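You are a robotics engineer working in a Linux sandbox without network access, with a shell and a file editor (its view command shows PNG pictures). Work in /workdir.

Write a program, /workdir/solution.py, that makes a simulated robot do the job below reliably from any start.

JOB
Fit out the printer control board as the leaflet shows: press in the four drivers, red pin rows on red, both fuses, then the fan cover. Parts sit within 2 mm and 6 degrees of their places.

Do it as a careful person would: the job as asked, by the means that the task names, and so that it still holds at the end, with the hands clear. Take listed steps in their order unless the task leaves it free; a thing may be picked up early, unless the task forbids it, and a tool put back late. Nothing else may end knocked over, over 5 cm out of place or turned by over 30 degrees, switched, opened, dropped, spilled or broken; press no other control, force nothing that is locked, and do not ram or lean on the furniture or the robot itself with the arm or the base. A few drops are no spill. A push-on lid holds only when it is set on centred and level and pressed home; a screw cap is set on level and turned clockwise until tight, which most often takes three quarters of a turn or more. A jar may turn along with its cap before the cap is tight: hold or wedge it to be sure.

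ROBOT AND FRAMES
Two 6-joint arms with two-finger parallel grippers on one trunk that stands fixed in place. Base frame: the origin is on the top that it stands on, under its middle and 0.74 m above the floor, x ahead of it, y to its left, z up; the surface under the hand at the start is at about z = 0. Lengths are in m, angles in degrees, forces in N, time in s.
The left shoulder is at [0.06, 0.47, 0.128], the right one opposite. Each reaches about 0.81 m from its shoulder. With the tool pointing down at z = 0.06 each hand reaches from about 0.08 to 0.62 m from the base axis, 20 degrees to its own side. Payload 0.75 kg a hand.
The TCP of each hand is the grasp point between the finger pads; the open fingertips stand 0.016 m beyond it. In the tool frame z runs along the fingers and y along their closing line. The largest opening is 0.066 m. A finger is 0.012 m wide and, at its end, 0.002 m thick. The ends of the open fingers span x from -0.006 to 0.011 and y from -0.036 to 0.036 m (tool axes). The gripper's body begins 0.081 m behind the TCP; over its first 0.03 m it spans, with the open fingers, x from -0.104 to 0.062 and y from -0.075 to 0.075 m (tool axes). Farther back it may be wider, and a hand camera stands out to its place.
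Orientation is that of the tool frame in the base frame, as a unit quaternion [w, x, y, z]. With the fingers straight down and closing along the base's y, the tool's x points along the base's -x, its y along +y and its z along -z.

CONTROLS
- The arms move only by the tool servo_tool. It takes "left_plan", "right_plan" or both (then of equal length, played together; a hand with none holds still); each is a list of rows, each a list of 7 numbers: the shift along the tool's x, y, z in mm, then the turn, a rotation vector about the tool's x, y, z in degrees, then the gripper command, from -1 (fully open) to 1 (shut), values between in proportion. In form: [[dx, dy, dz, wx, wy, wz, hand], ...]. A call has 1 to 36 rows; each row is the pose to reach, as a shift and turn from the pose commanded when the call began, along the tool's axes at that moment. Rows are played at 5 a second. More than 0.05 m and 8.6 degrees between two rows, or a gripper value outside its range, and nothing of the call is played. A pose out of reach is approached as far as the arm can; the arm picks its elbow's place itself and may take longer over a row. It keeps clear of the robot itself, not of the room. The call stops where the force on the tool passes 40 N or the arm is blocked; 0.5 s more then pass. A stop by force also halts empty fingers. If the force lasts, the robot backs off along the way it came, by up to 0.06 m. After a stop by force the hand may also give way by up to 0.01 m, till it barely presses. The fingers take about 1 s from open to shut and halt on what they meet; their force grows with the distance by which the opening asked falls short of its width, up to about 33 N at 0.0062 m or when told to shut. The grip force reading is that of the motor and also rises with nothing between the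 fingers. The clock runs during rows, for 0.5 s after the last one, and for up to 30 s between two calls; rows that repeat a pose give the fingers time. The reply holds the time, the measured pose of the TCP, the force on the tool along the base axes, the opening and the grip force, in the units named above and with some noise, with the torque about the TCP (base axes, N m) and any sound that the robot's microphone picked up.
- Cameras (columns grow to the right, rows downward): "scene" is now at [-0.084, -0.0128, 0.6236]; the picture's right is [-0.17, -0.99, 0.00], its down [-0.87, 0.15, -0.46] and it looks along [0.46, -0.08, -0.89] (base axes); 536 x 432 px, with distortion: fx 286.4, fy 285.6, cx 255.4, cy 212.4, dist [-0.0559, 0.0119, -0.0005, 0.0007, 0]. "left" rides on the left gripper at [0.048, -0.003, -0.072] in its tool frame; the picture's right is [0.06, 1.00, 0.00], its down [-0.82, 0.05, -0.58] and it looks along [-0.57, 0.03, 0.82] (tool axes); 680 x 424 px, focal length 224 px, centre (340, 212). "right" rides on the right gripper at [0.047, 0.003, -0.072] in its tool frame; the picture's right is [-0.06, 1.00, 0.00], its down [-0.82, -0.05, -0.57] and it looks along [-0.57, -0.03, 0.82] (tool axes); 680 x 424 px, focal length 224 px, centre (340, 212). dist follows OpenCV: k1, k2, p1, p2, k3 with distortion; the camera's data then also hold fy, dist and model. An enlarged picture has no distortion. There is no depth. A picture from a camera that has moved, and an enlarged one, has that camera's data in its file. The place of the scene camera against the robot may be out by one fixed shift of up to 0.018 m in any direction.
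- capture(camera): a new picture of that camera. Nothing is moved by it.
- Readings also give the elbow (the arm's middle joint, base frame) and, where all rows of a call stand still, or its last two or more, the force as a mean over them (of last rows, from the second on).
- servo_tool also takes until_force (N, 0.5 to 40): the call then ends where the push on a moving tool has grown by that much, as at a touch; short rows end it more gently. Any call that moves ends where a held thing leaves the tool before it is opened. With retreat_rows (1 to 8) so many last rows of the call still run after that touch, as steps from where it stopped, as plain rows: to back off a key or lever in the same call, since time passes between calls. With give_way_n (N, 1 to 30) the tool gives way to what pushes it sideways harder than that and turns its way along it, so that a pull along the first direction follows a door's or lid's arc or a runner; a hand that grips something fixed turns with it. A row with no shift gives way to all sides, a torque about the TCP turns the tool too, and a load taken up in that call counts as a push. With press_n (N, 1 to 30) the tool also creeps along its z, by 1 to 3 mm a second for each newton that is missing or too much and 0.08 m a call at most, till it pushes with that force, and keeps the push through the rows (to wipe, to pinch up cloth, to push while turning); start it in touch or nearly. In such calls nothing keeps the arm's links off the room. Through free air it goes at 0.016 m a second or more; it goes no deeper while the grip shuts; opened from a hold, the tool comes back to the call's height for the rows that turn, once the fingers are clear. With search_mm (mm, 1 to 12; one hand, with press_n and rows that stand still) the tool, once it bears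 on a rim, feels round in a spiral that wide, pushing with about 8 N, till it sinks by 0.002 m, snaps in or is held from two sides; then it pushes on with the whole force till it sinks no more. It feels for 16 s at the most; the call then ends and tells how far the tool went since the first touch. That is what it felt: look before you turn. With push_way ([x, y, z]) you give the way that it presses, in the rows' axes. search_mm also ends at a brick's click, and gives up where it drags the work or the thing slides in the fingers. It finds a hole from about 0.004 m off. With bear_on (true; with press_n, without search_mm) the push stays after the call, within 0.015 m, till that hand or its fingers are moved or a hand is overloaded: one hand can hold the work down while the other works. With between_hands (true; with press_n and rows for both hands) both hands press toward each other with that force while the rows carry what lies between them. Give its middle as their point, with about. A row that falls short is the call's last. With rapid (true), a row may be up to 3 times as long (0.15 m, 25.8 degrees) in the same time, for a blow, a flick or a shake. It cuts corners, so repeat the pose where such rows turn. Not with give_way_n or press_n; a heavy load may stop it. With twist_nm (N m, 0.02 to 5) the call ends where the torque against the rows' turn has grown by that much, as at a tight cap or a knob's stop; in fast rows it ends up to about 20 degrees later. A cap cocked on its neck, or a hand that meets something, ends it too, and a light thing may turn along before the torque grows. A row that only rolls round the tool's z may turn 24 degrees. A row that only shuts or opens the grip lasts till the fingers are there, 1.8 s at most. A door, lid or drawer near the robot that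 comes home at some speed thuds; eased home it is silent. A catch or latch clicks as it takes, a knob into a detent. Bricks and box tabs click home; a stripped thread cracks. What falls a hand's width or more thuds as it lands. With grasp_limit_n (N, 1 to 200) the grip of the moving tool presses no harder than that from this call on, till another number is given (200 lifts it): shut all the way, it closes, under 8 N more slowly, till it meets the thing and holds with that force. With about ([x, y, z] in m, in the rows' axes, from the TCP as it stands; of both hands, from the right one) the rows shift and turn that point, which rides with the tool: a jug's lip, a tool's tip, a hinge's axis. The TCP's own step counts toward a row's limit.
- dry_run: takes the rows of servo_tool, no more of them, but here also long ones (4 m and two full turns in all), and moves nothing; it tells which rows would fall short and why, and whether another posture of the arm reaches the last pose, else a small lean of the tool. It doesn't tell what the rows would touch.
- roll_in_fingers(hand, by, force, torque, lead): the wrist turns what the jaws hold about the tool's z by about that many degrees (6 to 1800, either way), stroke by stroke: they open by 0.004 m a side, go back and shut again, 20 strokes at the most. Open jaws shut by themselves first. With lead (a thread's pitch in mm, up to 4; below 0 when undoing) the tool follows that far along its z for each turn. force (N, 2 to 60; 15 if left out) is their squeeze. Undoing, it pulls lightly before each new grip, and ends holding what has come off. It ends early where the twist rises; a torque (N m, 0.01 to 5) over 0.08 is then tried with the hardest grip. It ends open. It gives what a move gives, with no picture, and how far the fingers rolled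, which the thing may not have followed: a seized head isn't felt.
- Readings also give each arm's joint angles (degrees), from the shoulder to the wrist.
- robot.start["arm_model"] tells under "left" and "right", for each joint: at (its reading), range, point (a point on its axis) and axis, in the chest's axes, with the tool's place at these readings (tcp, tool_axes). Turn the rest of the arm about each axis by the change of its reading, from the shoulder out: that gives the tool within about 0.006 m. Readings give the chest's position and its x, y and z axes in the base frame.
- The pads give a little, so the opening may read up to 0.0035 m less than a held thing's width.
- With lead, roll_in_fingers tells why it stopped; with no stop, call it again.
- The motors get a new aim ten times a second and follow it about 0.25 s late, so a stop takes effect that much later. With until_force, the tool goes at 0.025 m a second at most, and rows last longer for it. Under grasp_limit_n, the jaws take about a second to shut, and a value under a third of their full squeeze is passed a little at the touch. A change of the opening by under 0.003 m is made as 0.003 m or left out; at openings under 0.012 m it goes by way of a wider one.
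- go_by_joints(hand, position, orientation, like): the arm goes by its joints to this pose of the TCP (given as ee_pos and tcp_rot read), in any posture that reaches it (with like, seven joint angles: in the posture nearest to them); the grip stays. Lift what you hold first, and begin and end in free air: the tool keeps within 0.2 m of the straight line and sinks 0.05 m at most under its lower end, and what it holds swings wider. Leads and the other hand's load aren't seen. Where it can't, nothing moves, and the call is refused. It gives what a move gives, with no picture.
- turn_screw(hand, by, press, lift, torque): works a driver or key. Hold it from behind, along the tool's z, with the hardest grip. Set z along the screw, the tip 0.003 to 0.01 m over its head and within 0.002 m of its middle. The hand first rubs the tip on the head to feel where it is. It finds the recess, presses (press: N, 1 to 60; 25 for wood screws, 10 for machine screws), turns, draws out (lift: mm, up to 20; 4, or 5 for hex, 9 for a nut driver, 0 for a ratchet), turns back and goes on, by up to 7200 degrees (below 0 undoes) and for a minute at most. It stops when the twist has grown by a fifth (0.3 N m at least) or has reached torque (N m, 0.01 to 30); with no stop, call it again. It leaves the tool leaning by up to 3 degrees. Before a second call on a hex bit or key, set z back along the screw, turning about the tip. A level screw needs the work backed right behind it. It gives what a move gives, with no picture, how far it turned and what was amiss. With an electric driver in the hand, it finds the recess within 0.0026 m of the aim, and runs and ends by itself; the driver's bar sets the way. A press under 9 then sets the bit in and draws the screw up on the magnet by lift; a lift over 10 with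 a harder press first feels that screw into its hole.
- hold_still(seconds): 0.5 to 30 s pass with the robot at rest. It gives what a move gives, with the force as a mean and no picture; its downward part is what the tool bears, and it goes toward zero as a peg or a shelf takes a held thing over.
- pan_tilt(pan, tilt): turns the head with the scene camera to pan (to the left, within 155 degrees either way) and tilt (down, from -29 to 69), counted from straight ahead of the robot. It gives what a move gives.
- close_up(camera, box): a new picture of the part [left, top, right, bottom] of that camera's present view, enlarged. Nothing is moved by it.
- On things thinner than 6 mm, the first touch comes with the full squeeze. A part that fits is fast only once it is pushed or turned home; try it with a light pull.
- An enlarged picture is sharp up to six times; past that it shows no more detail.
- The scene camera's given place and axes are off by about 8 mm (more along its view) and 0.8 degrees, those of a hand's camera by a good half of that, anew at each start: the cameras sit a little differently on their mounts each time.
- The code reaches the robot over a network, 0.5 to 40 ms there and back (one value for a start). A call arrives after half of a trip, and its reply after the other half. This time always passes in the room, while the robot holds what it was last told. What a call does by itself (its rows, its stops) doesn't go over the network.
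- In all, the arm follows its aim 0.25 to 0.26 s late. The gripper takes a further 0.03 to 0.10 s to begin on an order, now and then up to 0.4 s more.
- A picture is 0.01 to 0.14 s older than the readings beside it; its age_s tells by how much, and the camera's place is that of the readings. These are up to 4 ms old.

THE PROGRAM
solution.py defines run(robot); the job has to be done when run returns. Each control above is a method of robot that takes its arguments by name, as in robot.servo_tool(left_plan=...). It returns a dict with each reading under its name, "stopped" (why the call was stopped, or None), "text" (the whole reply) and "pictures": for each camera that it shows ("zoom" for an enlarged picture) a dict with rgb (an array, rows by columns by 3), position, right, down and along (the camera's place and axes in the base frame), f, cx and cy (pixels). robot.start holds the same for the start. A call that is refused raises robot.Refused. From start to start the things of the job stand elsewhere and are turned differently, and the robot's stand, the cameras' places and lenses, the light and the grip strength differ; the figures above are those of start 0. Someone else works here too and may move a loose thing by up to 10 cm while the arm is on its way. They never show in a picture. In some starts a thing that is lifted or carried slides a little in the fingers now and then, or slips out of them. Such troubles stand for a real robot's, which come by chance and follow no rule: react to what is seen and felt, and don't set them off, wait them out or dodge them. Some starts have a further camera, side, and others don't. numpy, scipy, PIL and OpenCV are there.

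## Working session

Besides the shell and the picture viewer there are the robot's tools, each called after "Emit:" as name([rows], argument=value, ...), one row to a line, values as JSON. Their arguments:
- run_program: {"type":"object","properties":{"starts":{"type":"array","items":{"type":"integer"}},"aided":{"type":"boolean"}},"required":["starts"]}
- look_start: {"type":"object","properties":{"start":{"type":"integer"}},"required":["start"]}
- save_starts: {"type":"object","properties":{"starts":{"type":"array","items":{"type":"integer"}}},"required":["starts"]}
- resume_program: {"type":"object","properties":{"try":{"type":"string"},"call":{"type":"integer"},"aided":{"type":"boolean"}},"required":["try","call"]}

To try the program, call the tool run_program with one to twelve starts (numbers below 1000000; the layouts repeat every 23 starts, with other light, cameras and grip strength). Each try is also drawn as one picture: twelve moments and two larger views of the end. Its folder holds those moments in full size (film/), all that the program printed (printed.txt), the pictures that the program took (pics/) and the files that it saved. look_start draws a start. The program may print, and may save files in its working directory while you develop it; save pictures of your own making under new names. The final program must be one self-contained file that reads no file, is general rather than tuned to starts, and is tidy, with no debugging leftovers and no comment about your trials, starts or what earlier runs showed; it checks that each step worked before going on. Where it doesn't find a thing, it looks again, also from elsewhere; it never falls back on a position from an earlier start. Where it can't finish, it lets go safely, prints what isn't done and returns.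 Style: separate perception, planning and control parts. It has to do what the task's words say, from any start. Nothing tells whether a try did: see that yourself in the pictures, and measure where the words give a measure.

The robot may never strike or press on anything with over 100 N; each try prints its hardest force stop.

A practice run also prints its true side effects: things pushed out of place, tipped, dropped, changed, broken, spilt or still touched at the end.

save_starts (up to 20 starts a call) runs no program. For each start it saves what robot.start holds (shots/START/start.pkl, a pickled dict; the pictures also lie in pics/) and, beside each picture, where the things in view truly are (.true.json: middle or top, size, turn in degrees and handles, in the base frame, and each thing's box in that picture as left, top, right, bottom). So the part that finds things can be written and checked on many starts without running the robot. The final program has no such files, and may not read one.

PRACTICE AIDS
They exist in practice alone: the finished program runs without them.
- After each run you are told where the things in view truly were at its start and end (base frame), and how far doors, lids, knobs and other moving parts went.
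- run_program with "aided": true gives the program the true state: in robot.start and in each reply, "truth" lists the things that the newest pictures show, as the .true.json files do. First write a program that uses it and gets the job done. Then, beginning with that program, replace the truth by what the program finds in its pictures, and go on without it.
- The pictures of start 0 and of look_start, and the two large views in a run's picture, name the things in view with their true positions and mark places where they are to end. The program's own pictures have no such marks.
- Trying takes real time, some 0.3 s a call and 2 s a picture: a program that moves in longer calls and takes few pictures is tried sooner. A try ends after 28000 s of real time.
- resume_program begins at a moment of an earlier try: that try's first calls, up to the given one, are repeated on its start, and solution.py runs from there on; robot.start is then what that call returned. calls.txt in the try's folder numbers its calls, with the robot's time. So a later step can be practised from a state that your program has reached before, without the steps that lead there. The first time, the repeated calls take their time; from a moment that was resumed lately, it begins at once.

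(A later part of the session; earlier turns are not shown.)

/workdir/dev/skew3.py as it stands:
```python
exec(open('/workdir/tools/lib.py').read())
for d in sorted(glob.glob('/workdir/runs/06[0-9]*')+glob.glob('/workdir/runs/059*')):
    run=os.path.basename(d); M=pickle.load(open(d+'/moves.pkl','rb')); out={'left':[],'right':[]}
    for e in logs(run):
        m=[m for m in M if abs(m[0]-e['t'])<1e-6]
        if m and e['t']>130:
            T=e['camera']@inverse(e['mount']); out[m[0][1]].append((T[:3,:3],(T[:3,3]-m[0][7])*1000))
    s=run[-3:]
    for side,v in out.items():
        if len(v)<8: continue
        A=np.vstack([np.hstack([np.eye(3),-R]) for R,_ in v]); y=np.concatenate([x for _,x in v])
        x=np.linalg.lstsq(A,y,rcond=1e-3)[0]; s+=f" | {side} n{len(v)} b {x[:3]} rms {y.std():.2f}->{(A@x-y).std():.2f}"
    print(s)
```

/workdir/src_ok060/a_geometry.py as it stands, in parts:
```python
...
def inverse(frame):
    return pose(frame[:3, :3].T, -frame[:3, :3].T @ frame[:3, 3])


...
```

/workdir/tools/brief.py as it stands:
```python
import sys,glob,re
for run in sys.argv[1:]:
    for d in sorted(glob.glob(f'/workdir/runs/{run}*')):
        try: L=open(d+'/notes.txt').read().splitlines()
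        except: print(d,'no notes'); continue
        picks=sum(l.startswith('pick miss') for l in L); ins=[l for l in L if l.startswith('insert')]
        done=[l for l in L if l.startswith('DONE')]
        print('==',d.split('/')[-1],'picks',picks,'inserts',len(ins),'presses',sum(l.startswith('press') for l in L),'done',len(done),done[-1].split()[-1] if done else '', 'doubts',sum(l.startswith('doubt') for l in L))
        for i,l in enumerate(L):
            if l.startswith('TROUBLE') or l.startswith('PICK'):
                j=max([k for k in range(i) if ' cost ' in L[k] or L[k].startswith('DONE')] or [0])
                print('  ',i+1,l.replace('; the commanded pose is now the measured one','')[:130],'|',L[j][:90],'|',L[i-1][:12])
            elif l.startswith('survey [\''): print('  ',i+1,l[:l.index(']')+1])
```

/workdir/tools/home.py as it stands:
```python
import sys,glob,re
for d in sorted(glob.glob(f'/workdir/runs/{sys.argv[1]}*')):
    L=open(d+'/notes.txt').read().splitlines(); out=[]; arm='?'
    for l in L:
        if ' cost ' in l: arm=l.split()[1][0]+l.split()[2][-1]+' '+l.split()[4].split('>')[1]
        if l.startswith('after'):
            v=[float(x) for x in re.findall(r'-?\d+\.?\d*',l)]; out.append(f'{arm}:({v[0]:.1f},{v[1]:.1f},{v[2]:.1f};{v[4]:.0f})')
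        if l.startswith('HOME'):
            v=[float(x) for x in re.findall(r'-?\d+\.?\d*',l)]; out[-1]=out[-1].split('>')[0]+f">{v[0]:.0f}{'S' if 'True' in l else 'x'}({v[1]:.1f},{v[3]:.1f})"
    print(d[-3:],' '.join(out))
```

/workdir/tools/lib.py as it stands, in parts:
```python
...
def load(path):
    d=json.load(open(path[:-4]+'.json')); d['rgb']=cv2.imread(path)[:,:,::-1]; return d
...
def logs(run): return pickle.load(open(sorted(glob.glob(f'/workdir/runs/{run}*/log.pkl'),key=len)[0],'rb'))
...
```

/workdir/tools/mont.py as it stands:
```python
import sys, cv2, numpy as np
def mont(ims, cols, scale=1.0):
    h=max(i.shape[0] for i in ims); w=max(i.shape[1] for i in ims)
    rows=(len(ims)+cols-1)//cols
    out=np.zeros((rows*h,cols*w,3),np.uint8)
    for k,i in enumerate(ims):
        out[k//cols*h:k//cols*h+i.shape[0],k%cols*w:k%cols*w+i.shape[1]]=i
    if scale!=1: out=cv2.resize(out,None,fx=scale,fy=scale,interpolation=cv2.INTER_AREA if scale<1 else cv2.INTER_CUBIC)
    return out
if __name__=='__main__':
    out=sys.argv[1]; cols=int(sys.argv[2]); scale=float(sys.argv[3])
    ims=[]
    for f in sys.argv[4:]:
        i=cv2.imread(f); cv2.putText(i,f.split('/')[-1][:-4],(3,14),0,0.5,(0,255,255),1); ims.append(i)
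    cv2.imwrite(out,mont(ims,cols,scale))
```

```bash
cd /workdir; cp -r src src_ok063; python3 dev/skew3.py | tail -8; sed -i "s#runs/06\[0-9\]\*')+glob.glob('/workdir/runs/059\*')#runs/063*')#" dev/skew3.py; python3 dev/skew3.py; python3 tools/brief.py 063 | cut -c1-260; python3 tools/home.py 063 | cut -c1-220
```

```text
216 | right n40 b [ 0.31 -0.08  0.56] rms 0.56->0.17
217 | left n8 b [1.05 0.21 1.46] rms 0.61->0.14 | right n33 b [-0.01 -0.25  0.77] rms 0.35->0.15
218 | left n43 b [-1.16  0.34  1.43] rms 0.81->0.16 | right n22 b [0.05 0.2  0.59] rms 0.25->0.15
219 | left n17 b [0.05 0.97 1.87] rms 0.72->0.16 | right n45 b [0.21 0.03 0.51] rms 0.30->0.14
220 | left n17 b [ 0.79 -0.08  0.97] rms 0.60->0.16 | right n28 b [-0.03 -0.2   0.63] rms 0.29->0.13
221 | left n38 b [0.68 0.77 1.15] rms 0.61->0.17 | right n21 b [ 0.19 -0.16  0.58] rms 0.33->0.15
222 | left n21 b [-1.41 -0.37  1.38] rms 0.82->0.17 | right n26 b [-0.16  0.25  0.82] rms 0.36->0.15
236 | left n15 b [-0.92  0.61  1.4 ] rms 0.95->0.15 | right n35 b [0.15 0.29 0.54] rms 0.26->0.14
232 | left n31 b [ 0.04 -0.04 -0.07] rms 0.13->0.12 | right n81 b [ 0.07  0.52 -1.5 ] rms 1.20->1.07
234 | left n19 b [0.14 0.06 0.03] rms 0.14->0.13 | right n20 b [-0.01 -0.08 -0.13] rms 0.18->0.17
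235 | left n13 b [ 0.01 -0.06 -0.21] rms 0.14->0.13 | right n36 b [-0.02  0.   -0.01] rms 0.29->0.27
241 | left n24 b [-0.    0.03 -0.02] rms 0.14->0.14 | right n25 b [-0.01  0.04 -0.09] rms 0.16->0.15
242 | left n17 b [0.   0.03 0.02] rms 0.18->0.18 | right n36 b [-0.02 -0.02 -0.06] rms 0.19->0.18
244 | left n29 b [ 0.02  0.01 -0.06] rms 0.16->0.16 | right n27 b [-0.06  0.04 -0.21] rms 0.16->0.14
245 | left n21 b [0.01 0.01 0.14] rms 0.15->0.14 | right n22 b [-0.06 -0.01  0.03] rms 0.15->0.14
259 | left n9 b [ 0.05 -0.13 -0.  ] rms 0.18->0.16 | right n32 b [ 0.   -0.02 -0.15] rms 0.17->0.16
== 063_start232 picks 0 inserts 7 presses 7 done 7 1307.7 doubts 10
   70 TROUBLE 555.5 the purple driver is not where it was | puD(150,81,11.0;120,0) right grip0 tilt 12->12 to SEAT cost 1.12 | puD(150,81,1
== 063_start234 picks 0 inserts 7 presses 7 done 7 951.8 doubts 0
== 063_start235 picks 0 inserts 7 presses 7 done 7 1086.5 doubts 0
   3 TROUBLE 164.1 the white driver is not where it was | whD(409,-138,7.5;53,105) right grip0 tilt -33->58 to whD(290,-340,12.3;0,14) cost 2.47 | whD(409,-138
== 063_start241 picks 0 inserts 10 presses 7 done 7 1190.8 doubts 0
   92 TROUBLE 631.5 the green driver is not where it was | grD(309,-158,7.5;-104,105) right grip0 tilt -33->58 to grD(290,-330,12.3;0,14) cost 2.47 | grD(309,-158
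== 063_start242 picks 0 inserts 7 presses 7 done 7 1103.2 doubts 0
   114 TROUBLE 731.0 the left arm stopped: stopped in row 8 (left hand): the held thing left the tool | faC(270,45,29.0;-61,0) left grip0 tilt 0->0 to faC(150,180,29.0;0,0) cost 1.08 | held 0.039 0
== 063_start244 picks 0 inserts 7 presses 7 done 7 1172.3 doubts 4
   69 TROUBLE 537.8 the purple driver is not where it was | puD(400,-192,11.0;-141,0) right grip0 tilt 12->12 to SEAT cost 1.12 | puD(400,-192
== 063_start245 picks 0 inserts 7 presses 7 done 7 1067.0 doubts 1
== 063_start259 picks 0 inserts 7 presses 7 done 7 969.8 doubts 0
   159 PICK STALLED 77.462 26.59 | faC(190,117,24.0;-58,90) left grip0 tilt 42->-48 to faC(150,90,29.0;-140,0) cost 2.74 | cover 77.462
   160 PICK FOLLOW | faC(190,117,24.0;-58,90) left grip0 tilt 42->-48 to faC(150,90,29.0;-140,0) cost 2.74 | PICK STALLED
232 r0 44:(-0.2,-0.1,4.3;0)>7S(-1.0,-4.2) l0 44:(-1.2,0.1,5.0;2)>7S(-1.9,-4.7)
234 l0 56:(1.0,-0.1,3.4;-1)>5S(0.1,-3.2) r0 44:(-0.2,0.8,3.3;-1)>5S(-1.5,-3.3)
235 r0 44:(0.1,0.4,5.0;0)>7S(-1.7,-4.9) r0 44:(0.3,0.4,4.5;1)>7S(-2.4,-4.7)
241 r0 44:(1.5,0.4,4.3;-0)>7S(-2.8,-5.0)
242 l0 44:(-0.3,-0.1,3.7;-1)>5S(0.0,-3.6) r0 44:(-0.3,-0.0,5.2;-1)>9S(-3.5,-5.4)
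244 l0 56:(0.0,0.2,5.2;1)>7S(0.0,-5.2) l0 56:(0.7,0.2,4.8;-1)>5S(-0.2,-3.5)
245 r0 44:(0.5,0.4,4.2;-2)>7S(-0.6,-3.8) r0 44:(1.6,0.3,4.0;-7)>5S(-0.3,-2.4)
259 r0 44:(0.0,0.0,5.1;2)>7S(-1.2,-4.0) r0 44:(-0.5,0.2,4.9;1)>7S(-3.0,-4.8)Traceback (most recent call last):
  File "/workdir/dev/skew3.py", line 3, in <module>
    run=os.path.basename(d); M=pickle.load(open(d+'/moves.pkl','rb')); out={'left':[],'right':[]}
                                           ~~~~^^^^^^^^^^^^^^^^^^^^^
FileNotFoundError: [Errno 2] No such file or directory: '/workdir/runs/062_start218/moves.pkl'
```

```bash
cd /workdir && cat > dev/skew6.py <<'EOF'
exec(open('/workdir/tools/lib.py').read())
for d in sorted(glob.glob('/workdir/runs/'+sys.argv[1]+'*')):
    run=os.path.basename(d); M=pickle.load(open(d+'/moves.pkl','rb'))
    for e in logs(run):
        m=[m for m in M if abs(m[0]-e['t'])<1e-6]
        if m and e['t']>130:
            T=e['camera']@inverse(e['mount']); dd=(T[:3,3]-m[0][7])*1000
            if np.linalg.norm(dd)>0.8: print(run[-3:],e['name'],e['t'],m[0][1],dd,T[:3,3]*1000,len(m))
EOF
python3 dev/skew6.py 063 | awk '{k=$1$3; if(k!=p) print; p=k}'; grep -n -E "insert|miss|after|HOME|DONE|TROUBLE" runs/063_start241/notes.txt | cut -c1-200 | sed -n 1,60p
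```

```text
232 identify 623.9 right [-0.11  0.84  0.49] [267.93 -24.64 105.89] 1
232 identify 685.6 right [-0.05 -0.76  0.51] [311.58 -90.35  96.61] 1
235 identify 170.9 right [-0.15  0.06  1.14] [ 289.72 -139.98  191.59] 1
18:miss [0. 0.] 0.588
19:insert [0. 0. 0.] [-0.69 -0.88  1.86] None
26:DONE white driver 281.8
50:miss [0. 0.] 0.201
51:insert [0. 0. 0.] [-0.25 -0.04  2.16] None
58:DONE white driver 445.9
82:miss [0. 0.] 0.296
83:insert [0. 0. 0.] [ 0.14 -0.68  2.25] None
90:DONE purple driver 615.5
92:TROUBLE 631.5 the green driver is not where it was
110:miss [0. 0.] 0.402
111:insert [0. 0. 0.] [-0.28  0.8   7.09] [-0.26  0.79  7.1 ] [-0.37  0.8   7.1 ] [-0.32  0.76  7.01] None
116:miss [0. 0.] 0.193
117:insert [0. 0. 0.] [0.43 0.42 7.43] [0.31 0.43 7.43] [0.33 0.41 7.44] [0.32 0.26 7.26] None
122:miss [1.2 0. ] 0.555
123:insert [0. 0. 0.] [0.67 1.51 7.35] [0.67 1.51 7.35] [0.66 1.51 7.35] [0.6  1.48 7.27] None
128:miss [-1.2  0. ] 0.193
129:insert [0. 0. 0.] [ 0.13 -1.04  2.52] None
136:DONE green driver 864.2
153:miss [0. 0.] 0.514
154:insert [0. 0. 0.] [-0.36  0.1   5.8 ] [-0.6  -0.03  5.26] [-0.47 -0.07  1.15] snap
161:DONE red fuse 986.0
171:miss [0. 0.] 0.122
172:insert [0. 0. 0.] [ 0.36 -0.25  8.08] [1.06 0.1  6.66] [2.07 0.43 4.01] None
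175:after [1.53 0.44 4.31] [-0.73 -0.31 -0.67]
176:HOME 5 False [-1.89  0.23 -3.1 ] [ 2.5  3.7 10.1] 1031.6
177:HOME 7 True [-2.81  0.49 -5.02] [ 2.5  7.9 14.5] 1032.4
184:DONE blue fuse 1067.2
201:miss [0. 0.] 0.296
202:insert [0. 0. 0.] [ 0.   -0.51  2.02] None
209:DONE fan cover 1190.8
```

```bash
cd /workdir && python3 dev/skew6.py 063 | head -20; sed -n 104,116p runs/063_start241/notes.txt | cut -c1-200
```

```text
232 identify 623.9 right [-0.11  0.84  0.49] [267.93 -24.64 105.89] 1
232 identify 623.9 right [-0.19  1.3   0.59] [267.86 -24.18 105.98] 1
232 identify 623.9 right [-0.19  1.3   0.59] [267.86 -24.18 105.98] 1
232 identify 623.9 right [-0.37  1.53  0.39] [267.68 -23.95 105.78] 1
232 identify 623.9 right [-0.36  1.84  0.39] [267.69 -23.64 105.78] 1
232 identify 623.9 right [-0.45  2.04  0.28] [267.59 -23.44 105.67] 1
232 identify 623.9 right [-0.55  2.22  0.28] [267.49 -23.26 105.67] 1
232 identify 623.9 right [-0.55  2.31  0.08] [267.49 -23.17 105.47] 1
232 identify 623.9 right [-0.55  2.39 -0.02] [267.49 -23.09 105.37] 1
232 identify 623.9 right [-0.65  2.46 -0.22] [267.39 -23.02 105.17] 1
232 identify 623.9 right [-0.87  2.65 -0.42] [267.18 -22.83 104.97] 1
232 identify 623.9 right [-0.87  2.64 -0.42] [267.17 -22.84 104.97] 1
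232 identify 623.9 right [-0.98  2.7  -0.62] [267.07 -22.78 104.77] 1
232 identify 623.9 right [-0.98  2.77 -0.82] [267.06 -22.71 104.57] 1
232 identify 623.9 right [-0.89  2.83 -1.02] [267.15 -22.65 104.37] 1
232 identify 623.9 right [-0.89  2.83 -1.02] [267.15 -22.65 104.37] 1
232 identify 623.9 right [-0.89  2.8  -1.12] [267.15 -22.68 104.27] 1
232 identify 623.9 right [-0.9   2.78 -1.32] [267.14 -22.7  104.07] 1
232 identify 623.9 right [-0.9   2.78 -1.32] [267.14 -22.7  104.07] 1
232 identify 623.9 right [-0.9   2.85 -1.42] [267.14 -22.63 103.97] 1
cover 71.548 71.376 [-0.5  -0.27 -1.49] 753.4
held 0.013 0.94 [-0.09 -0.33 -0.12] [0.   0.02 0.28]
held 0.013 0.852 [ 0.2  -0.04 -0.27] [-0.03  0.14  0.12]
board 0.8 423 [-0.16 -0.61 -0.39] [0.17 0.06 0.11]
held 0.013 0.761 [ 0.09  0.03 -0.17] [-0.01 -0.05  0.03]
board 0.76 274 [-0.03 -0.62 -0.27] [0.2  0.07 0.09]
miss [0. 0.] 0.402
insert [0. 0. 0.] [-0.28  0.8   7.09] [-0.26  0.79  7.1 ] [-0.37  0.8   7.1 ] [-0.32  0.76  7.01] None
held 0.013 0.85 [ 0.   -0.01 -0.08] [ 0.04 -0.18 -0.01]
board 0.81 385 [ 0.02 -0.63 -0.4 ] [0.19 0.02 0.1 ]
held 0.013 0.764 [ 0.06 -0.   -0.17] [ 0.01 -0.3  -0.03]
board 0.77 266 [-0.08 -0.44 -0.42] [0.23 0.06 0.08]
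miss [0. 0.] 0.193
```

View /workdir/runs/063_start235/film.png

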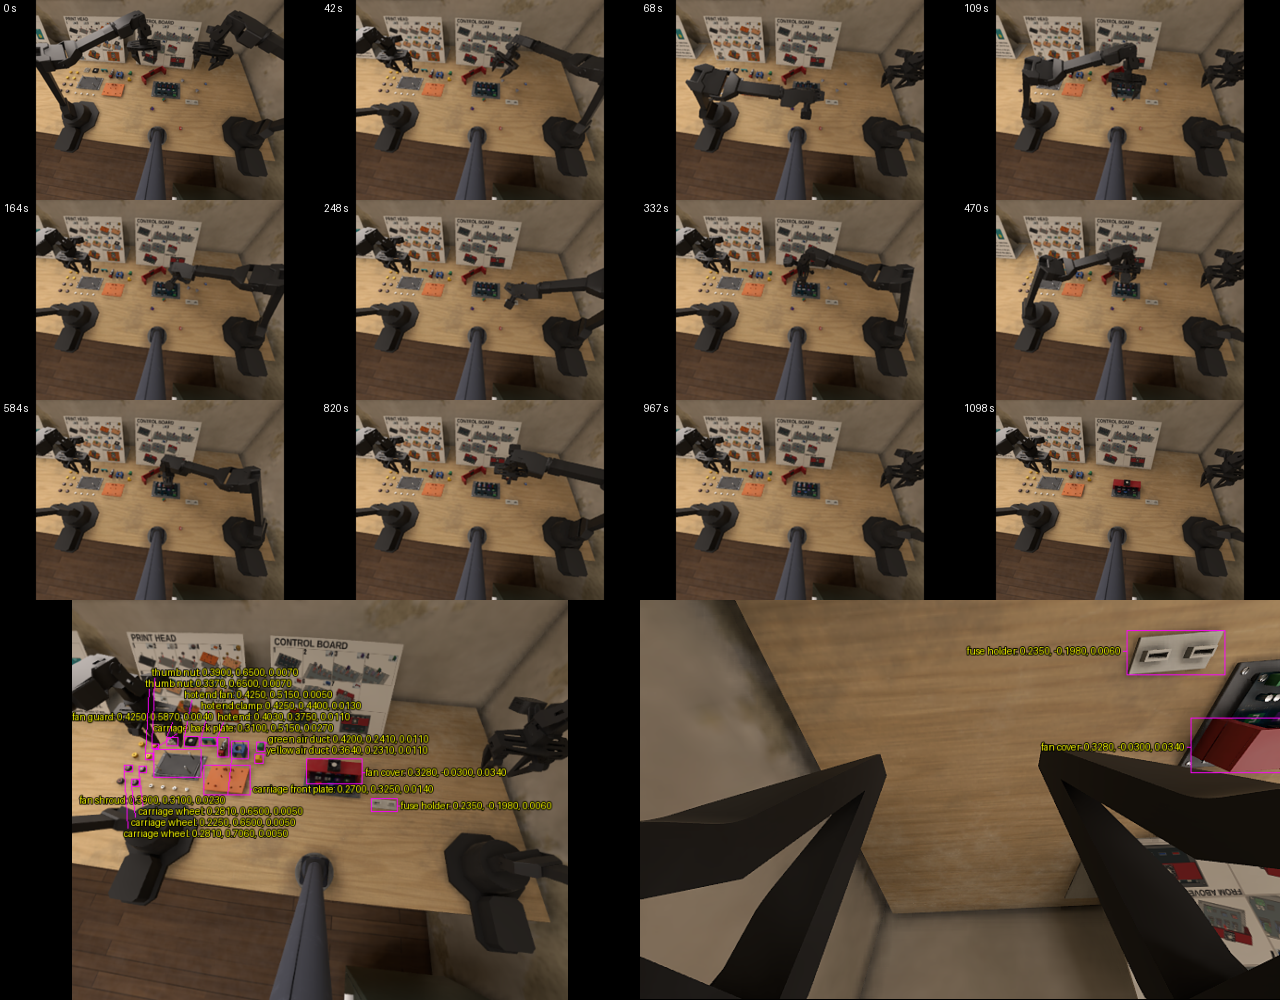

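```bash
cd /workdir && ./build.sh && awk 'length>120' solution.py | wc -l; grep -n -E "note\(|keep\(|snap\(|open\(|pickle|#D|truth|imwrite" solution.py; python3 -m pyflakes solution.py 2>&1 | head; cat src/b_vision.py src/c_models.py | grep -v '#D$'
```

```text
2265 solution.py
0
python3.13: No module named pyflakes

# ======================================================================================
# Perception: colours, block models and their fit to pictures
# ======================================================================================

TABLE_TINT = np.array([1.0, 0.83, 0.60], np.float32)    # the wood under white light

# name: hue, its tolerance (degrees), ranges of saturation and of brightness (the table's is 1)
MATERIALS = {
    "table": (33, 14, (0.27, 0.62), (0.13, 3.0)),
    "red": (0, 14, (0.42, 1.1), (0.13, 3.0)),
    "blue": (219, 17, (0.42, 1.1), (0.20, 3.0)),
    "green": (132, 28, (0.33, 1.1), (0.13, 3.0)),
    "purple": (275, 28, (0.28, 1.1), (0.14, 3.0)),
    "white": (0, 999, (-1.0, 0.21), (0.33, 3.0)),
    "metal": (0, 999, (-1.0, 0.23), (0.20, 3.0)),
    "gold": (45, 14, (0.60, 1.1), (0.15, 3.0)),
    "dark": (0, 999, (-1.0, 1.1), (-1.0, 0.40)),
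    "finger": (0, 999, (-1.0, 1.1), (-1.0, 0.42)),
}
GLOSSY = ("red", "blue", "green", "purple")             # glare makes these brighter and paler
MATERIAL_INDEX = {name: i for i, name in enumerate(MATERIALS)}


def soft_within(values, low, high, softness):
    return np.clip(np.minimum(values - low, high - values) / softness + 0.5, 0, 1)


class Picture:
    """A picture of a hand camera; white holds the channel values of white that is as bright as the table."""

    def __init__(self, data, white):
        self.rgb = data["rgb"].astype(np.float32) / white
        self.f = data["f"]
        self.centre = np.array([data["cx"], data["cy"]]) - 0.5
        self.size = np.array(self.rgb.shape[1::-1])
        self.forget()

    def forget(self):
        """Frees the maps that were worked out from the picture."""
        self._maps, self._hsv = {}, None

    def project(self, points):
        return points[..., :2] / np.maximum(points[..., 2:], 1e-4) * self.f + self.centre

    def rays(self, pixels):
        flat = (np.asarray(pixels, float) - self.centre) / self.f
        return np.concatenate([flat, np.ones_like(flat[..., :1])], axis=-1)

    def holds(self, pixels, margin=0):
        return np.all((pixels >= margin) & (pixels <= self.size - 1 - margin), axis=-1)

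    def likeness(self, material):
        """For each pixel, from 0 to 1, how much it looks like the material."""
        if material not in self._maps:
            if self._hsv is None:
                self._hsv = cv2.split(cv2.cvtColor(cv2.GaussianBlur(self.rgb, (0, 0), 0.7) + 0.015, cv2.COLOR_RGB2HSV))
            hue, saturation, value = self._hsv
            centre, tolerance, saturations, values = MATERIALS[material]
            if material in GLOSSY:
                saturation = np.minimum(saturation * np.maximum(value / 0.7, 1), 1)
            self._maps[material] = (soft_within((hue - centre + 180) % 360 - 180, -tolerance, tolerance, 10)
                                    * soft_within(saturation, *saturations, 0.10)
                                    * soft_within(value, *values, 0.08)).astype(np.float32)
        return self._maps[material]

    def edges(self, blur=1.5):
        """For each pixel the way that its edge runs, as a doubled angle; clear edges have length 1 in any light."""
        if blur not in self._maps:
            root = cv2.GaussianBlur(np.sqrt(self.rgb + 0.02), (0, 0), blur)
            gx, gy = (cv2.Sobel(root, -1, *order) * blur for order in ((1, 0), (0, 1)))
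            xx, xy, yy = ((a * b).sum(2) for a, b in ((gx, gx), (gx, gy), (gy, gy)))
            self._maps[blur] = np.dstack([xx - yy, 2 * xy]) / (xx + yy + 0.03)[..., None]
        return self._maps[blur]


def sample(image, pixels):
    """The image's values at fractional pixels, given as rows x columns x 2."""
    pixels = pixels.astype(np.float32)
    return cv2.remap(image, pixels[..., 0], pixels[..., 1], cv2.INTER_LINEAR, borderMode=cv2.BORDER_REPLICATE)


class Shape:
    """A rigid thing made of blocks: (material, x range, y range, z range) in mm.

    Two more ranges give x and y at the second z, for a block that tapers. A material that ends
    in "?" takes up room, but its edges are not looked for.
    """

    FACES = [(0, 3, 1, 2), (4, 7, 6, 5), (0, 5, 4, 1), (2, 7, 3, 6), (0, 6, 2, 4), (1, 7, 5, 3)]
    EDGES = [(a, a | bit) for bit in (1, 2, 4) for a in range(8) if not a & bit]

    def __init__(self, blocks, spacing):
        self.materials = [block[0].rstrip("?") for block in blocks]
        self.kinds = np.array([MATERIAL_INDEX[name] for name in self.materials] + [-1])
        self.blocks = np.array([self.block_corners(*block[1:]) for block in blocks]) * MM
        self.corners = self.blocks.reshape(-1, 3)
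        self.middle = (self.corners.min(0) + self.corners.max(0)) / 2
        self.radius = np.linalg.norm(self.corners - self.middle, axis=1).max()
        quads = self.blocks[:, self.FACES] / MM
        normals = unit(np.cross(quads[:, :, 1] - quads[:, :, 0], quads[:, :, 3] - quads[:, :, 2]))
        normals *= np.sign(np.sum(normals * (quads.mean(2) - quads.mean((1, 2))[:, None]), -1, keepdims=True))
        self.normals = normals.transpose(1, 0, 2).astype(np.float32)
        self.offsets = np.sum(normals * quads.mean(2), -1).T * MM
        spots = [(index, a, b, (step + 0.5) / count)
                 for index, block in enumerate(blocks) if not block[0].endswith("?") for a, b in self.EDGES
                 for count in [int(np.linalg.norm(self.blocks[index, a] - self.blocks[index, b]) / spacing / MM + 0.4)]
                 for step in range(count)]
        self.owners, self.starts, self.ends, self.shares = map(np.array, zip(*spots))
        spans = self.blocks[self.owners, self.ends] - self.blocks[self.owners, self.starts]
        self.edge_points = self.blocks[self.owners, self.starts] + self.shares[:, None] * spans
        self.directions = unit(spans)

    @staticmethod
    def block_corners(xs, ys, zs, far_xs=None, far_ys=None):
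        levels = ((xs, ys), (far_xs or xs, far_ys or ys))
        return [(levels[k][0][i], levels[k][1][j], zs[k]) for i in (0, 1) for j in (0, 1) for k in (0, 1)]

    def cast(self, place, rays):
        """Depth, block (-1 for none) and face that camera rays meet, with the shape at a place."""
        origin = -place[:3, :3].T @ place[:3, 3]
        rates = (rays @ place[:3, :3]).astype(np.float32) @ self.normals.transpose(0, 2, 1) + np.float32(1e-9)
        depths = (self.offsets - self.normals @ origin).astype(np.float32)[:, None] / rates
        entries = np.where(rates < 0, depths, np.float32(-1))
        near = entries.max(0)
        near[(near > np.where(rates < 0, np.float32(9), depths).min(0)) | (near < 0)] = np.inf
        block = near.argmin(1)
        rows = np.arange(len(rays))
        depth = near[rows, block]
        return depth, np.where(np.isfinite(depth), block, -1), entries[:, rows, block].argmax(0)

    def hides(self, place, points):
        """Which of these points (camera frame) the shape stands in front of."""
        return self.cast(place, points)[0] < 0.995


@dataclass
class Edges:
    """Points on the edges of a shape that a picture should show, with the materials on their two sides."""
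    picture: Picture
    index: np.ndarray
    before: np.ndarray
    after: np.ndarray


def edge_lines(shape, place, picture, index):
    points = apply(place, shape.edge_points[index])
    pixels = picture.project(points)
    along = unit(picture.project(points + 0.1 * MM * shape.directions[index] @ place[:3, :3].T) - pixels)
    return points, pixels, np.column_stack([-along[:, 1], along[:, 0]])


def visible_edges(shape, place, picture, hidden=None):
    index = np.arange(len(shape.edge_points))
    points, pixels, normals = edge_lines(shape, place, picture, index)
    keep = picture.holds(pixels, 5) & (points[:, 2] > 0.01)
    if hidden is not None:
        keep[keep] = ~hidden(points[keep])
    index, points, pixels, normals = index[keep], points[keep], pixels[keep], normals[keep]
    side = normals * (0.06 * MM * picture.f / points[:, 2:])
    depth_a, block_a, face_a = shape.cast(place, picture.rays(pixels - side))
    depth_b, block_b, face_b = shape.cast(place, picture.rays(pixels + side))
    before, after = shape.kinds[block_a], shape.kinds[block_b]
    in_front = np.abs(np.minimum(depth_a, depth_b) - points[:, 2]) < 0.5 * MM
    own = (block_a == shape.owners[index]) | (block_b == shape.owners[index])
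    stepped = np.maximum(depth_a, depth_b) > points[:, 2] + 2 * MM
    keep = in_front & own & ((before != after) | (face_a != face_b) | stepped)
    return Edges(picture, index[keep], before[keep], after[keep])


def find_edges(shape, place, edges, reach, sharp):
    """Looks across each edge for the step between its two materials or, if sharp, for the steepest change.

    Returns for each edge point where the step lies, the normal and a weight from 0 to 1.
    """
    picture = edges.picture
    points, pixels, normals = edge_lines(shape, place, picture, edges.index)
    stride = np.maximum(reach * picture.f / points[:, 2] / 8, 0.5)
    steps = np.arange(-11, 12)
    track = pixels[:, None] + normals[:, None] * (stride[:, None] * steps)[..., None]
    sides = np.zeros((2,) + track.shape[:2], np.float32)
    for material in set(shape.materials):
        kind = MATERIAL_INDEX[material]
        for values, kinds in zip(sides, (edges.before, edges.after)):
            if np.any(kinds == kind):
                values[kinds == kind] = sample(picture.likeness(material), track[kinds == kind])
    plain = [(kinds < 0) | (kinds == MATERIAL_INDEX["dark"]) for kinds in (edges.before, edges.after)]
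    for this, other in ((0, 1), (1, 0)):
        rows = plain[this] & ~plain[other]
        sides[this][rows] = 1 - sides[other][rows]
    contrast = sides[0] - sides[1]
    response = np.clip(sum(contrast[:, 3 - k:20 - k] - contrast[:, 3 + k:20 + k] for k in (1, 2, 3)) / 5, 0, 1)
    if sharp:
        colours = np.sqrt(np.maximum(sample(picture.rgb, track), 0) + 0.02)
        change = np.linalg.norm(colours[:, 4:21] - colours[:, 2:19], axis=2)
        fitting = np.where((edges.before == edges.after)[:, None], 0.5 * sides[0][:, 3:20], 0.15 + response)
        response = change / (change.max(1, keepdims=True) + 0.06) * np.minimum(fitting, 1)
    best = (response * (1 - 0.5 * (steps[3:20] / 8) ** 2)).argmax(1).clip(1, 15)
    rows = np.arange(len(best))
    left, top, right = (response[rows, best + k] for k in (-1, 0, 1))
    fraction = np.clip((right - left) / (2 * np.maximum(2 * top - left - right, 1e-3)), -0.5, 0.5)
    return pixels + normals * ((best - 8 + fraction) * stride)[:, None], normals, top


@dataclass
class Fit:
    """A shape's pose in the camera's frame, the share of its edges that were found there and their count."""
    place: np.ndarray
    quality: float = 0.0
    count: int = 0
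    information: np.ndarray = None


def belief(millimetres, degrees, axes=np.eye(3)):
    """The information matrix of a pose that may be off by so much along and about each of three axes."""
    spreads = np.concatenate([np.multiply(millimetres, [MM] * 3), np.radians(np.multiply(degrees, [1] * 3))])
    both = np.kron(np.eye(2), axes)
    return both @ np.diag(spreads ** -2) @ both.T


def fit_shape(shape, place, pictures, reaches, hidden=None, prior=belief(20, 15)):
    """Moves a shape from a guessed place until its edges lie on those in pictures of one camera pose.

    reaches are the search distances (mm) of the rounds; prior is the belief in the guess.
    """
    guess, result = place, Fit(place)
    for reach in np.array(reaches) * MM:
        views = [visible_edges(shape, place, picture, hidden) for picture in pictures]
        views = [edges for edges in views if len(edges.index) >= 6]
        if not views:
            return Fit(place)
        found = [find_edges(shape, place, edges, reach, reach <= 0.6 * MM) for edges in views]
        local = np.vstack([shape.edge_points[edges.index] for edges in views])
        targets = np.vstack([edges.picture.rays(f[0])[:, :2] for edges, f in zip(views, found)])
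        normals, weights = np.vstack([f[1] for f in found]), np.concatenate([f[2] for f in found])
        pixel = np.concatenate([np.full(len(edges.index), 1 / edges.picture.f) for edges in views])
        for scale in (0.6, 0.35, 0.2, 0.2):
            points = apply(place, local)
            pivot = apply(place, shape.middle)
            flat = points[:, :2] / points[:, 2:]
            misses = np.sum((targets - flat) * normals, 1) * points[:, 2]
            spread = np.maximum(scale * reach, 0.6 * pixel * points[:, 2])
            gradient = np.column_stack([normals, -np.sum(flat * normals, 1)])
            jacobian = np.hstack([gradient, np.cross(points - pivot, gradient)])
            strength = weights / (1 + (misses / spread) ** 2) ** 2 / (3 * spread) ** 2
            information = jacobian.T @ (jacobian * strength[:, None])
            strayed = np.concatenate([pivot - apply(guess, shape.middle), rotvec(place[:3, :3] @ guess[:3, :3].T)])
            step = np.linalg.solve(information + prior, jacobian.T @ (strength * misses) - prior @ strayed)
            rotation = rot(step[3:])
            place = pose(rotation, pivot + step[:3] - rotation @ pivot) @ place
        outline = np.concatenate([edges.before != edges.after for edges in views])
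        agreed = np.minimum(weights * 2, 1) * (np.abs(misses) < 2 * spread)
        result = Fit(place, float(agreed[outline].mean()) if outline.any() else 0.0, int(agreed.sum()), information)
    return result


def edge_supports(shape, place, picture, hidden, shifts):
    """How well, up to 1, the picture's edges bear out a shape's pose under each shift, and at how many points.

    Colours play no part.
    """
    index = visible_edges(shape, place, picture, hidden).index
    if len(index) < 30:
        return np.zeros(len(shifts)), 0
    points, _, normals = edge_lines(shape, place, picture, index)
    ways = np.column_stack([normals[:, 0] ** 2 - normals[:, 1] ** 2, 2 * normals[:, 0] * normals[:, 1]])
    across = 1 - np.sum(unit(points) * (shape.directions[index] @ place[:3, :3].T), 1) ** 2      # 0 if seen end-on
    seen = sample(picture.edges(), picture.project(points + shifts[:, None]))
    return np.sum(seen * ways, 2) @ across / across.sum(), across.sum()


def edge_support(shape, place, picture, hidden):
    supports, count = edge_supports(shape, place, picture, hidden, np.zeros((1, 3)))
    return float(supports[0]), count


def scan(shape, places, picture, cell, leeway, unseen=False):
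    """Slides the shape's coloured silhouette, at each of some places, over the picture by up to leeway (m).

    Returns (score, place) pairs, the best first. A score is the area (mm^2) that fits less that which does not;
    unseen pixels count for nothing.
    """
    depth = apply(places[0], shape.middle)[2]
    zoom = min(depth / (cell * picture.f), 1.0)
    pad = int((leeway + 2 * shape.radius) * picture.f * zoom / depth) + 2
    size = np.maximum(np.round(picture.size * zoom).astype(int), 1)
    zoom = size / picture.size
    gains = {}
    for material in set(shape.materials) - {"dark"}:
        gain = picture.likeness(material) - 0.35 - 0.25 * picture.likeness("table") + 0.2 * picture.likeness("dark")
        gain = np.where(unseen, np.float32(0), gain)
        gains[MATERIAL_INDEX[material]] = np.pad(cv2.resize(gain, tuple(size), interpolation=cv2.INTER_AREA), pad)
    slack = int(leeway * picture.f * zoom[0] / depth) + 1
    results = []
    for place in places:
        corners = (picture.project(apply(place, shape.corners)) + 0.5) * zoom - 0.5
        low = np.maximum(np.floor(corners.min(0)).astype(int), slack - pad)
        high = np.minimum(np.ceil(corners.max(0)).astype(int) + 1, size + pad - slack)
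        if np.any(high <= low):
            continue
        grid = np.stack(np.meshgrid(np.arange(low[0], high[0]), np.arange(low[1], high[1])), axis=-1)
        kinds = shape.kinds[shape.cast(place, picture.rays((grid.reshape(-1, 2) + 0.5) / zoom - 0.5))[1]]
        window = tuple(slice(low[i] + pad - slack, high[i] + pad + slack) for i in (1, 0))
        total = sum(cv2.matchTemplate(gain[window], (kinds == kind).reshape(grid.shape[:2]).astype(np.float32),
                                      cv2.TM_CCORR) for kind, gain in gains.items())
        row, column = np.unravel_index(total.argmax(), total.shape)
        middle = apply(place, shape.middle)
        moved = picture.rays(picture.project(middle) + (np.array([column, row]) - slack) / zoom) * middle[2]
        area = (middle[2] / (picture.f * zoom[0] * MM)) ** 2
        results.append((float(total[row, column]) * area, shifted(place, moved - middle)))
    return sorted(results, key=lambda result: -result[0])



# ======================================================================================
# Perception: what the things look like (mm)
# ======================================================================================

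def span(middle, half):
    return middle - half, middle + half


TIP = np.array([3.4, 0.0, 16.0]) * MM     # the middle of the fingers' end, in the tool frame


def finger_blocks(opening, grown=0.0):
    """The two fingers in the tool frame."""
    half, g = opening / MM / 2, grown
    blocks = []
    for s in (-1, 1):
        tip, knuckle, root = ((s * (half - g), s * (half + thick + g)) for thick in (0.64, 17.3, 22.0))
        blocks.append(("finger", (-0.5 - g, 9.35 + g), tip, (16 + g, -24), (-7.5 - g, 17.7 + g), knuckle))
        blocks.append(("finger?", (-7.5 - g, 17.7 + g), knuckle, (-24, -56), (-14 - g, 25 + g), root))
        blocks.append(("finger?", (-10, 23), (s * (half + 4), s * (half + 60)), (-36, -54), (-45, 40), None))
    return blocks


def driver_blocks(colour):
    """Pin rows along x, the red one at +y; z = 0 is where the headers sit on the socket."""
    length = span(0, 10.17)
    blocks = [(colour, length, span(0, 7.6), (2.5, 4.07)), ("dark?", span(0, 6.8), span(0, 3.6), (4.07, 15.5))]
    blocks += [(colour, span(0, 7.0), span(y, 0.6), (4.07, 16.0)) for y in (-4.2, -1.4, 1.4, 4.2)]
    for stripe, s in (("red", 1), ("blue", -1)):
        blocks += [(stripe, length, (s * 5.2, s * 7.6), heights) for heights in ((0, 2.5), (4.07, 5.3))]
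        blocks += [("gold", span((i - 3.5) * 2.54, 0.45), span(s * 6.35, 0.45), (-6.0, 0)) for i in range(8)]
    return blocks


def fuse_blocks(colour):
    """Blades side by side along y; z = 0 is where the body sits on the socket."""
    blocks = [(colour, span(0, 2.0), span(0, 9.0), (0, 10.25)), (colour, span(0, 2.55), span(0, 9.55), (10.25, 12.2))]
    for s in (1, -1):
        blocks.append(("metal", span(0, 0.45), (s * 1.95, s * 7.25), (-5.25, 0)))
        blocks.append(("metal", span(0, 0.45), (s * 1.95, s * 7.25), (-5.25, -6.5), span(0, 0.2), (s * 2.65, s * 6.55)))
    return blocks


def cover_blocks():
    """A bridge along y with the fan on top; z = 0 is the underside of its feet."""
    width = span(0, 24.0)
    blocks = [("red", width, span(0, 88.0), (44, 48)), ("dark", span(0, 20), span(0, 20), (48, 58))]
    for y in (-83, 83):
        blocks += [("red", width, span(y, 5.0), (16, 44)), ("red", width, span(y, 6.5), (0, 16))]
    return blocks


DRIVER_SOCKETS = [(18.0, y, 19.1) for y in (48, 16, -16, -48)]
FUSE_SOCKETS = [(-34.0, y, 19.0) for y in (45, 5)]
COVER_SEAT = (18.0, 0.0, 3.5)


def board_blocks():
    """The origin is on the table under the middle of the base plate; the fuse sockets are toward -x."""
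    pcb = 10.6
    blocks = [("metal", span(0, 61.7), span(0, 93.7), (0, 3.5)), ("dark", span(0, 51.8), span(0, 74.75), (9.0, pcb)),
              ("green", (-49.9, -40.1), (-64.0, -46.1), (pcb, 21.3)), ("dark?", span(-28, 4), (-64, -47), (pcb, 22))]
    for (x, y, top), label in zip(DRIVER_SOCKETS, ("white", "white", "purple", "green")):
        blocks += [(label, (-9.6, 1.6), span(y, 9.1), (pcb, pcb + 0.02)),
                   ("white", (42.15, 48.05), span(y, 6.2), (pcb, 17.3)),
                   ("dark?", span(x, 12.4), span(y, 7.24), (pcb, top - 1.3))]
        for stripe, s in (("red", 1), ("blue", -1)):
            rail = (y + s * 7.25, y + s * 9.9)
            blocks += [(stripe, span(x, 10.1), rail, (top - 1.2, top), span(x, 10.1), (y + s * 8.0, y + s * 9.9)),
                       (stripe + "?", span(x, 10.1), rail, (pcb, top - 1.2)),
                       ("dark?", (x + s * 10.1, x + s * 12.4), span(y, 9.9), (pcb, top))]
    blocks += [("dark", span(x, 4.1), span(y, 10.85), (pcb, top)) for x, y, top in FUSE_SOCKETS]
    return blocks + [("metal?", span(COVER_SEAT[0], 3), span(y, 3), (3.5, 15.8)) for y in (-83, 83)]


BOARD = Shape(board_blocks(), 3.0)


def robot_blocks(shoulders):
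    """The corners, in the base frame, of the camera's mast and of the arms' bases. Each is a stack of round pillars."""
    pillars = [((0, 0), radius, top) for radius, top in ((50, 15), (40, 50), (36, 800))]
    pillars += [(shoulder, radius, top) for shoulder in shoulders for radius, top in ((104, 25), (72, 85), (52, 170))]
    return np.vstack([apply(pose(turn(Z, yaw), [*spot[:2], 0]),
                            np.array(Shape.block_corners(span(0, radius), span(0, 0.42 * radius), (0, top))) * MM)
                      for spot, radius, top in pillars for yaw in (0, 45, 90, 135)])


@dataclass(frozen=True)
class Grip:
    """A box (mm) to pinch across one axis, the opening with which to come, and how low the fingers may go."""
    box: tuple
    axis: int
    opening: float
    lowest: float = -99.0

    @property
    def width(self):
        return np.ptp(self.box[self.axis])


@dataclass(eq=False)
class Model:
    """A sort of part. rests are the ways it lies on a table; from each of its landings it settles safely into one."""
    name: str
    colour: str
    shape: Shape
    rests: list
    landings: list
    grips: list
    symmetric: bool     # the same when turned half round
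    lead_in: float      # how far above its seat it first meets the board
    catch: float        # how far above its seat it is safely in, and only a firm push takes it farther

    @property
    def large(self):
        return self.shape.radius > 40 * MM

    @property
    def slender(self):
        """Whether it would tip over under a push from above."""
        return np.ptp(self.shape.corners[:, 0]) < 0.5 * self.shape.corners[:, 2].max()

    def resting(self, rest, yaw, spot):
        """Its pose when it lies with its middle over a spot of a level surface."""
        rotation = turn(Z, yaw) @ rest
        return pose(rotation, [*(spot - rotation @ self.shape.middle)[:2],
                               spot[2] - (self.shape.corners @ rotation[2]).min()])

    def nearest_rest(self, place):
        """The orientation into which it sinks from a pose, on a level surface."""
        rest = max(self.rests, key=lambda rest: rest[2] @ place[2, :3])
        return align(place[:3, :3] @ rest[2], Z) @ place[:3, :3]


def driver(colour):
    rests = [np.eye(3), turn(X, -105), turn(X, 105), turn(Y, 105), turn(Y, -105), turn(X, 180)]
    heat_sink, headers = (span(0, 7.0), span(0, 4.8), (5.0, 16.0)), (span(0, 10.17), span(0, 7.6), (0.5, 5.0))
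    grips = [Grip(heat_sink, 0, 27, 7.3), Grip(heat_sink, 1, 22, 7.3), Grip(headers, 1, 26), Grip(headers, 0, 30)]
    landings = [turn(X, 14), turn(X, -14), *rests[1:5]]
    shape = Shape(driver_blocks(colour), 0.7)
    return Model(colour + " driver", colour, shape, rests, landings, grips, False, 6 * MM, 3 * MM)


def fuse(colour):
    rests = [turn(Y, 87), turn(Y, -87), turn(X, 87), turn(X, 180)]
    body, whole = (span(0, 2.0), span(0, 9.0), (0.0, 10.0)), (span(0, 1.2), span(0, 6.0), (-6.5, 12.2))
    grips = [Grip(body, 1, 28), Grip(body, 0, 15), Grip(whole, 2, 27)]
    shape = Shape(fuse_blocks(colour), 0.7)
    return Model(colour + " fuse", colour, shape, rests, rests[:2], grips, True, 6.5 * MM, 4.4 * MM)


def cover():
    rests = [np.eye(3), turn(Y, 90), turn(Y, -90), turn(Y, 180)]
    fan, bridge = (span(0, 14.0), span(0, 20.0), (48.0, 58.0)), (span(0, 24.0), span(0, 8.0), (44.0, 48.0))
    feet = [(span(0, 24.0), span(y, 6.5), (0.0, 16.0)) for y in (-83, 83)]
    grips = [Grip(fan, 1, 53, 49.0), Grip(bridge, 0, 61)] + [Grip(foot, 1, 30) for foot in feet]
    return Model("fan cover", "red", Shape(cover_blocks(), 2.5), rests, rests[:3], grips, True, 12.5 * MM, 2.5 * MM)


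WHITE_DRIVER, PURPLE_DRIVER, GREEN_DRIVER = driver("white"), driver("purple"), driver("green")
RED_FUSE, BLUE_FUSE = fuse("red"), fuse("blue")
COVER = cover()

# The leaflet's steps: what goes where on the board
STEPS = [(label, model, pose(None, np.array(seat) * MM)) for label, model, seat in zip(
    ("driver X", "driver Y", "driver Z", "driver E", "10 A fuse", "15 A fuse", "fan cover"),
    (WHITE_DRIVER, WHITE_DRIVER, PURPLE_DRIVER, GREEN_DRIVER, RED_FUSE, BLUE_FUSE, COVER),
    DRIVER_SOCKETS + FUSE_SOCKETS + [COVER_SEAT])]
```

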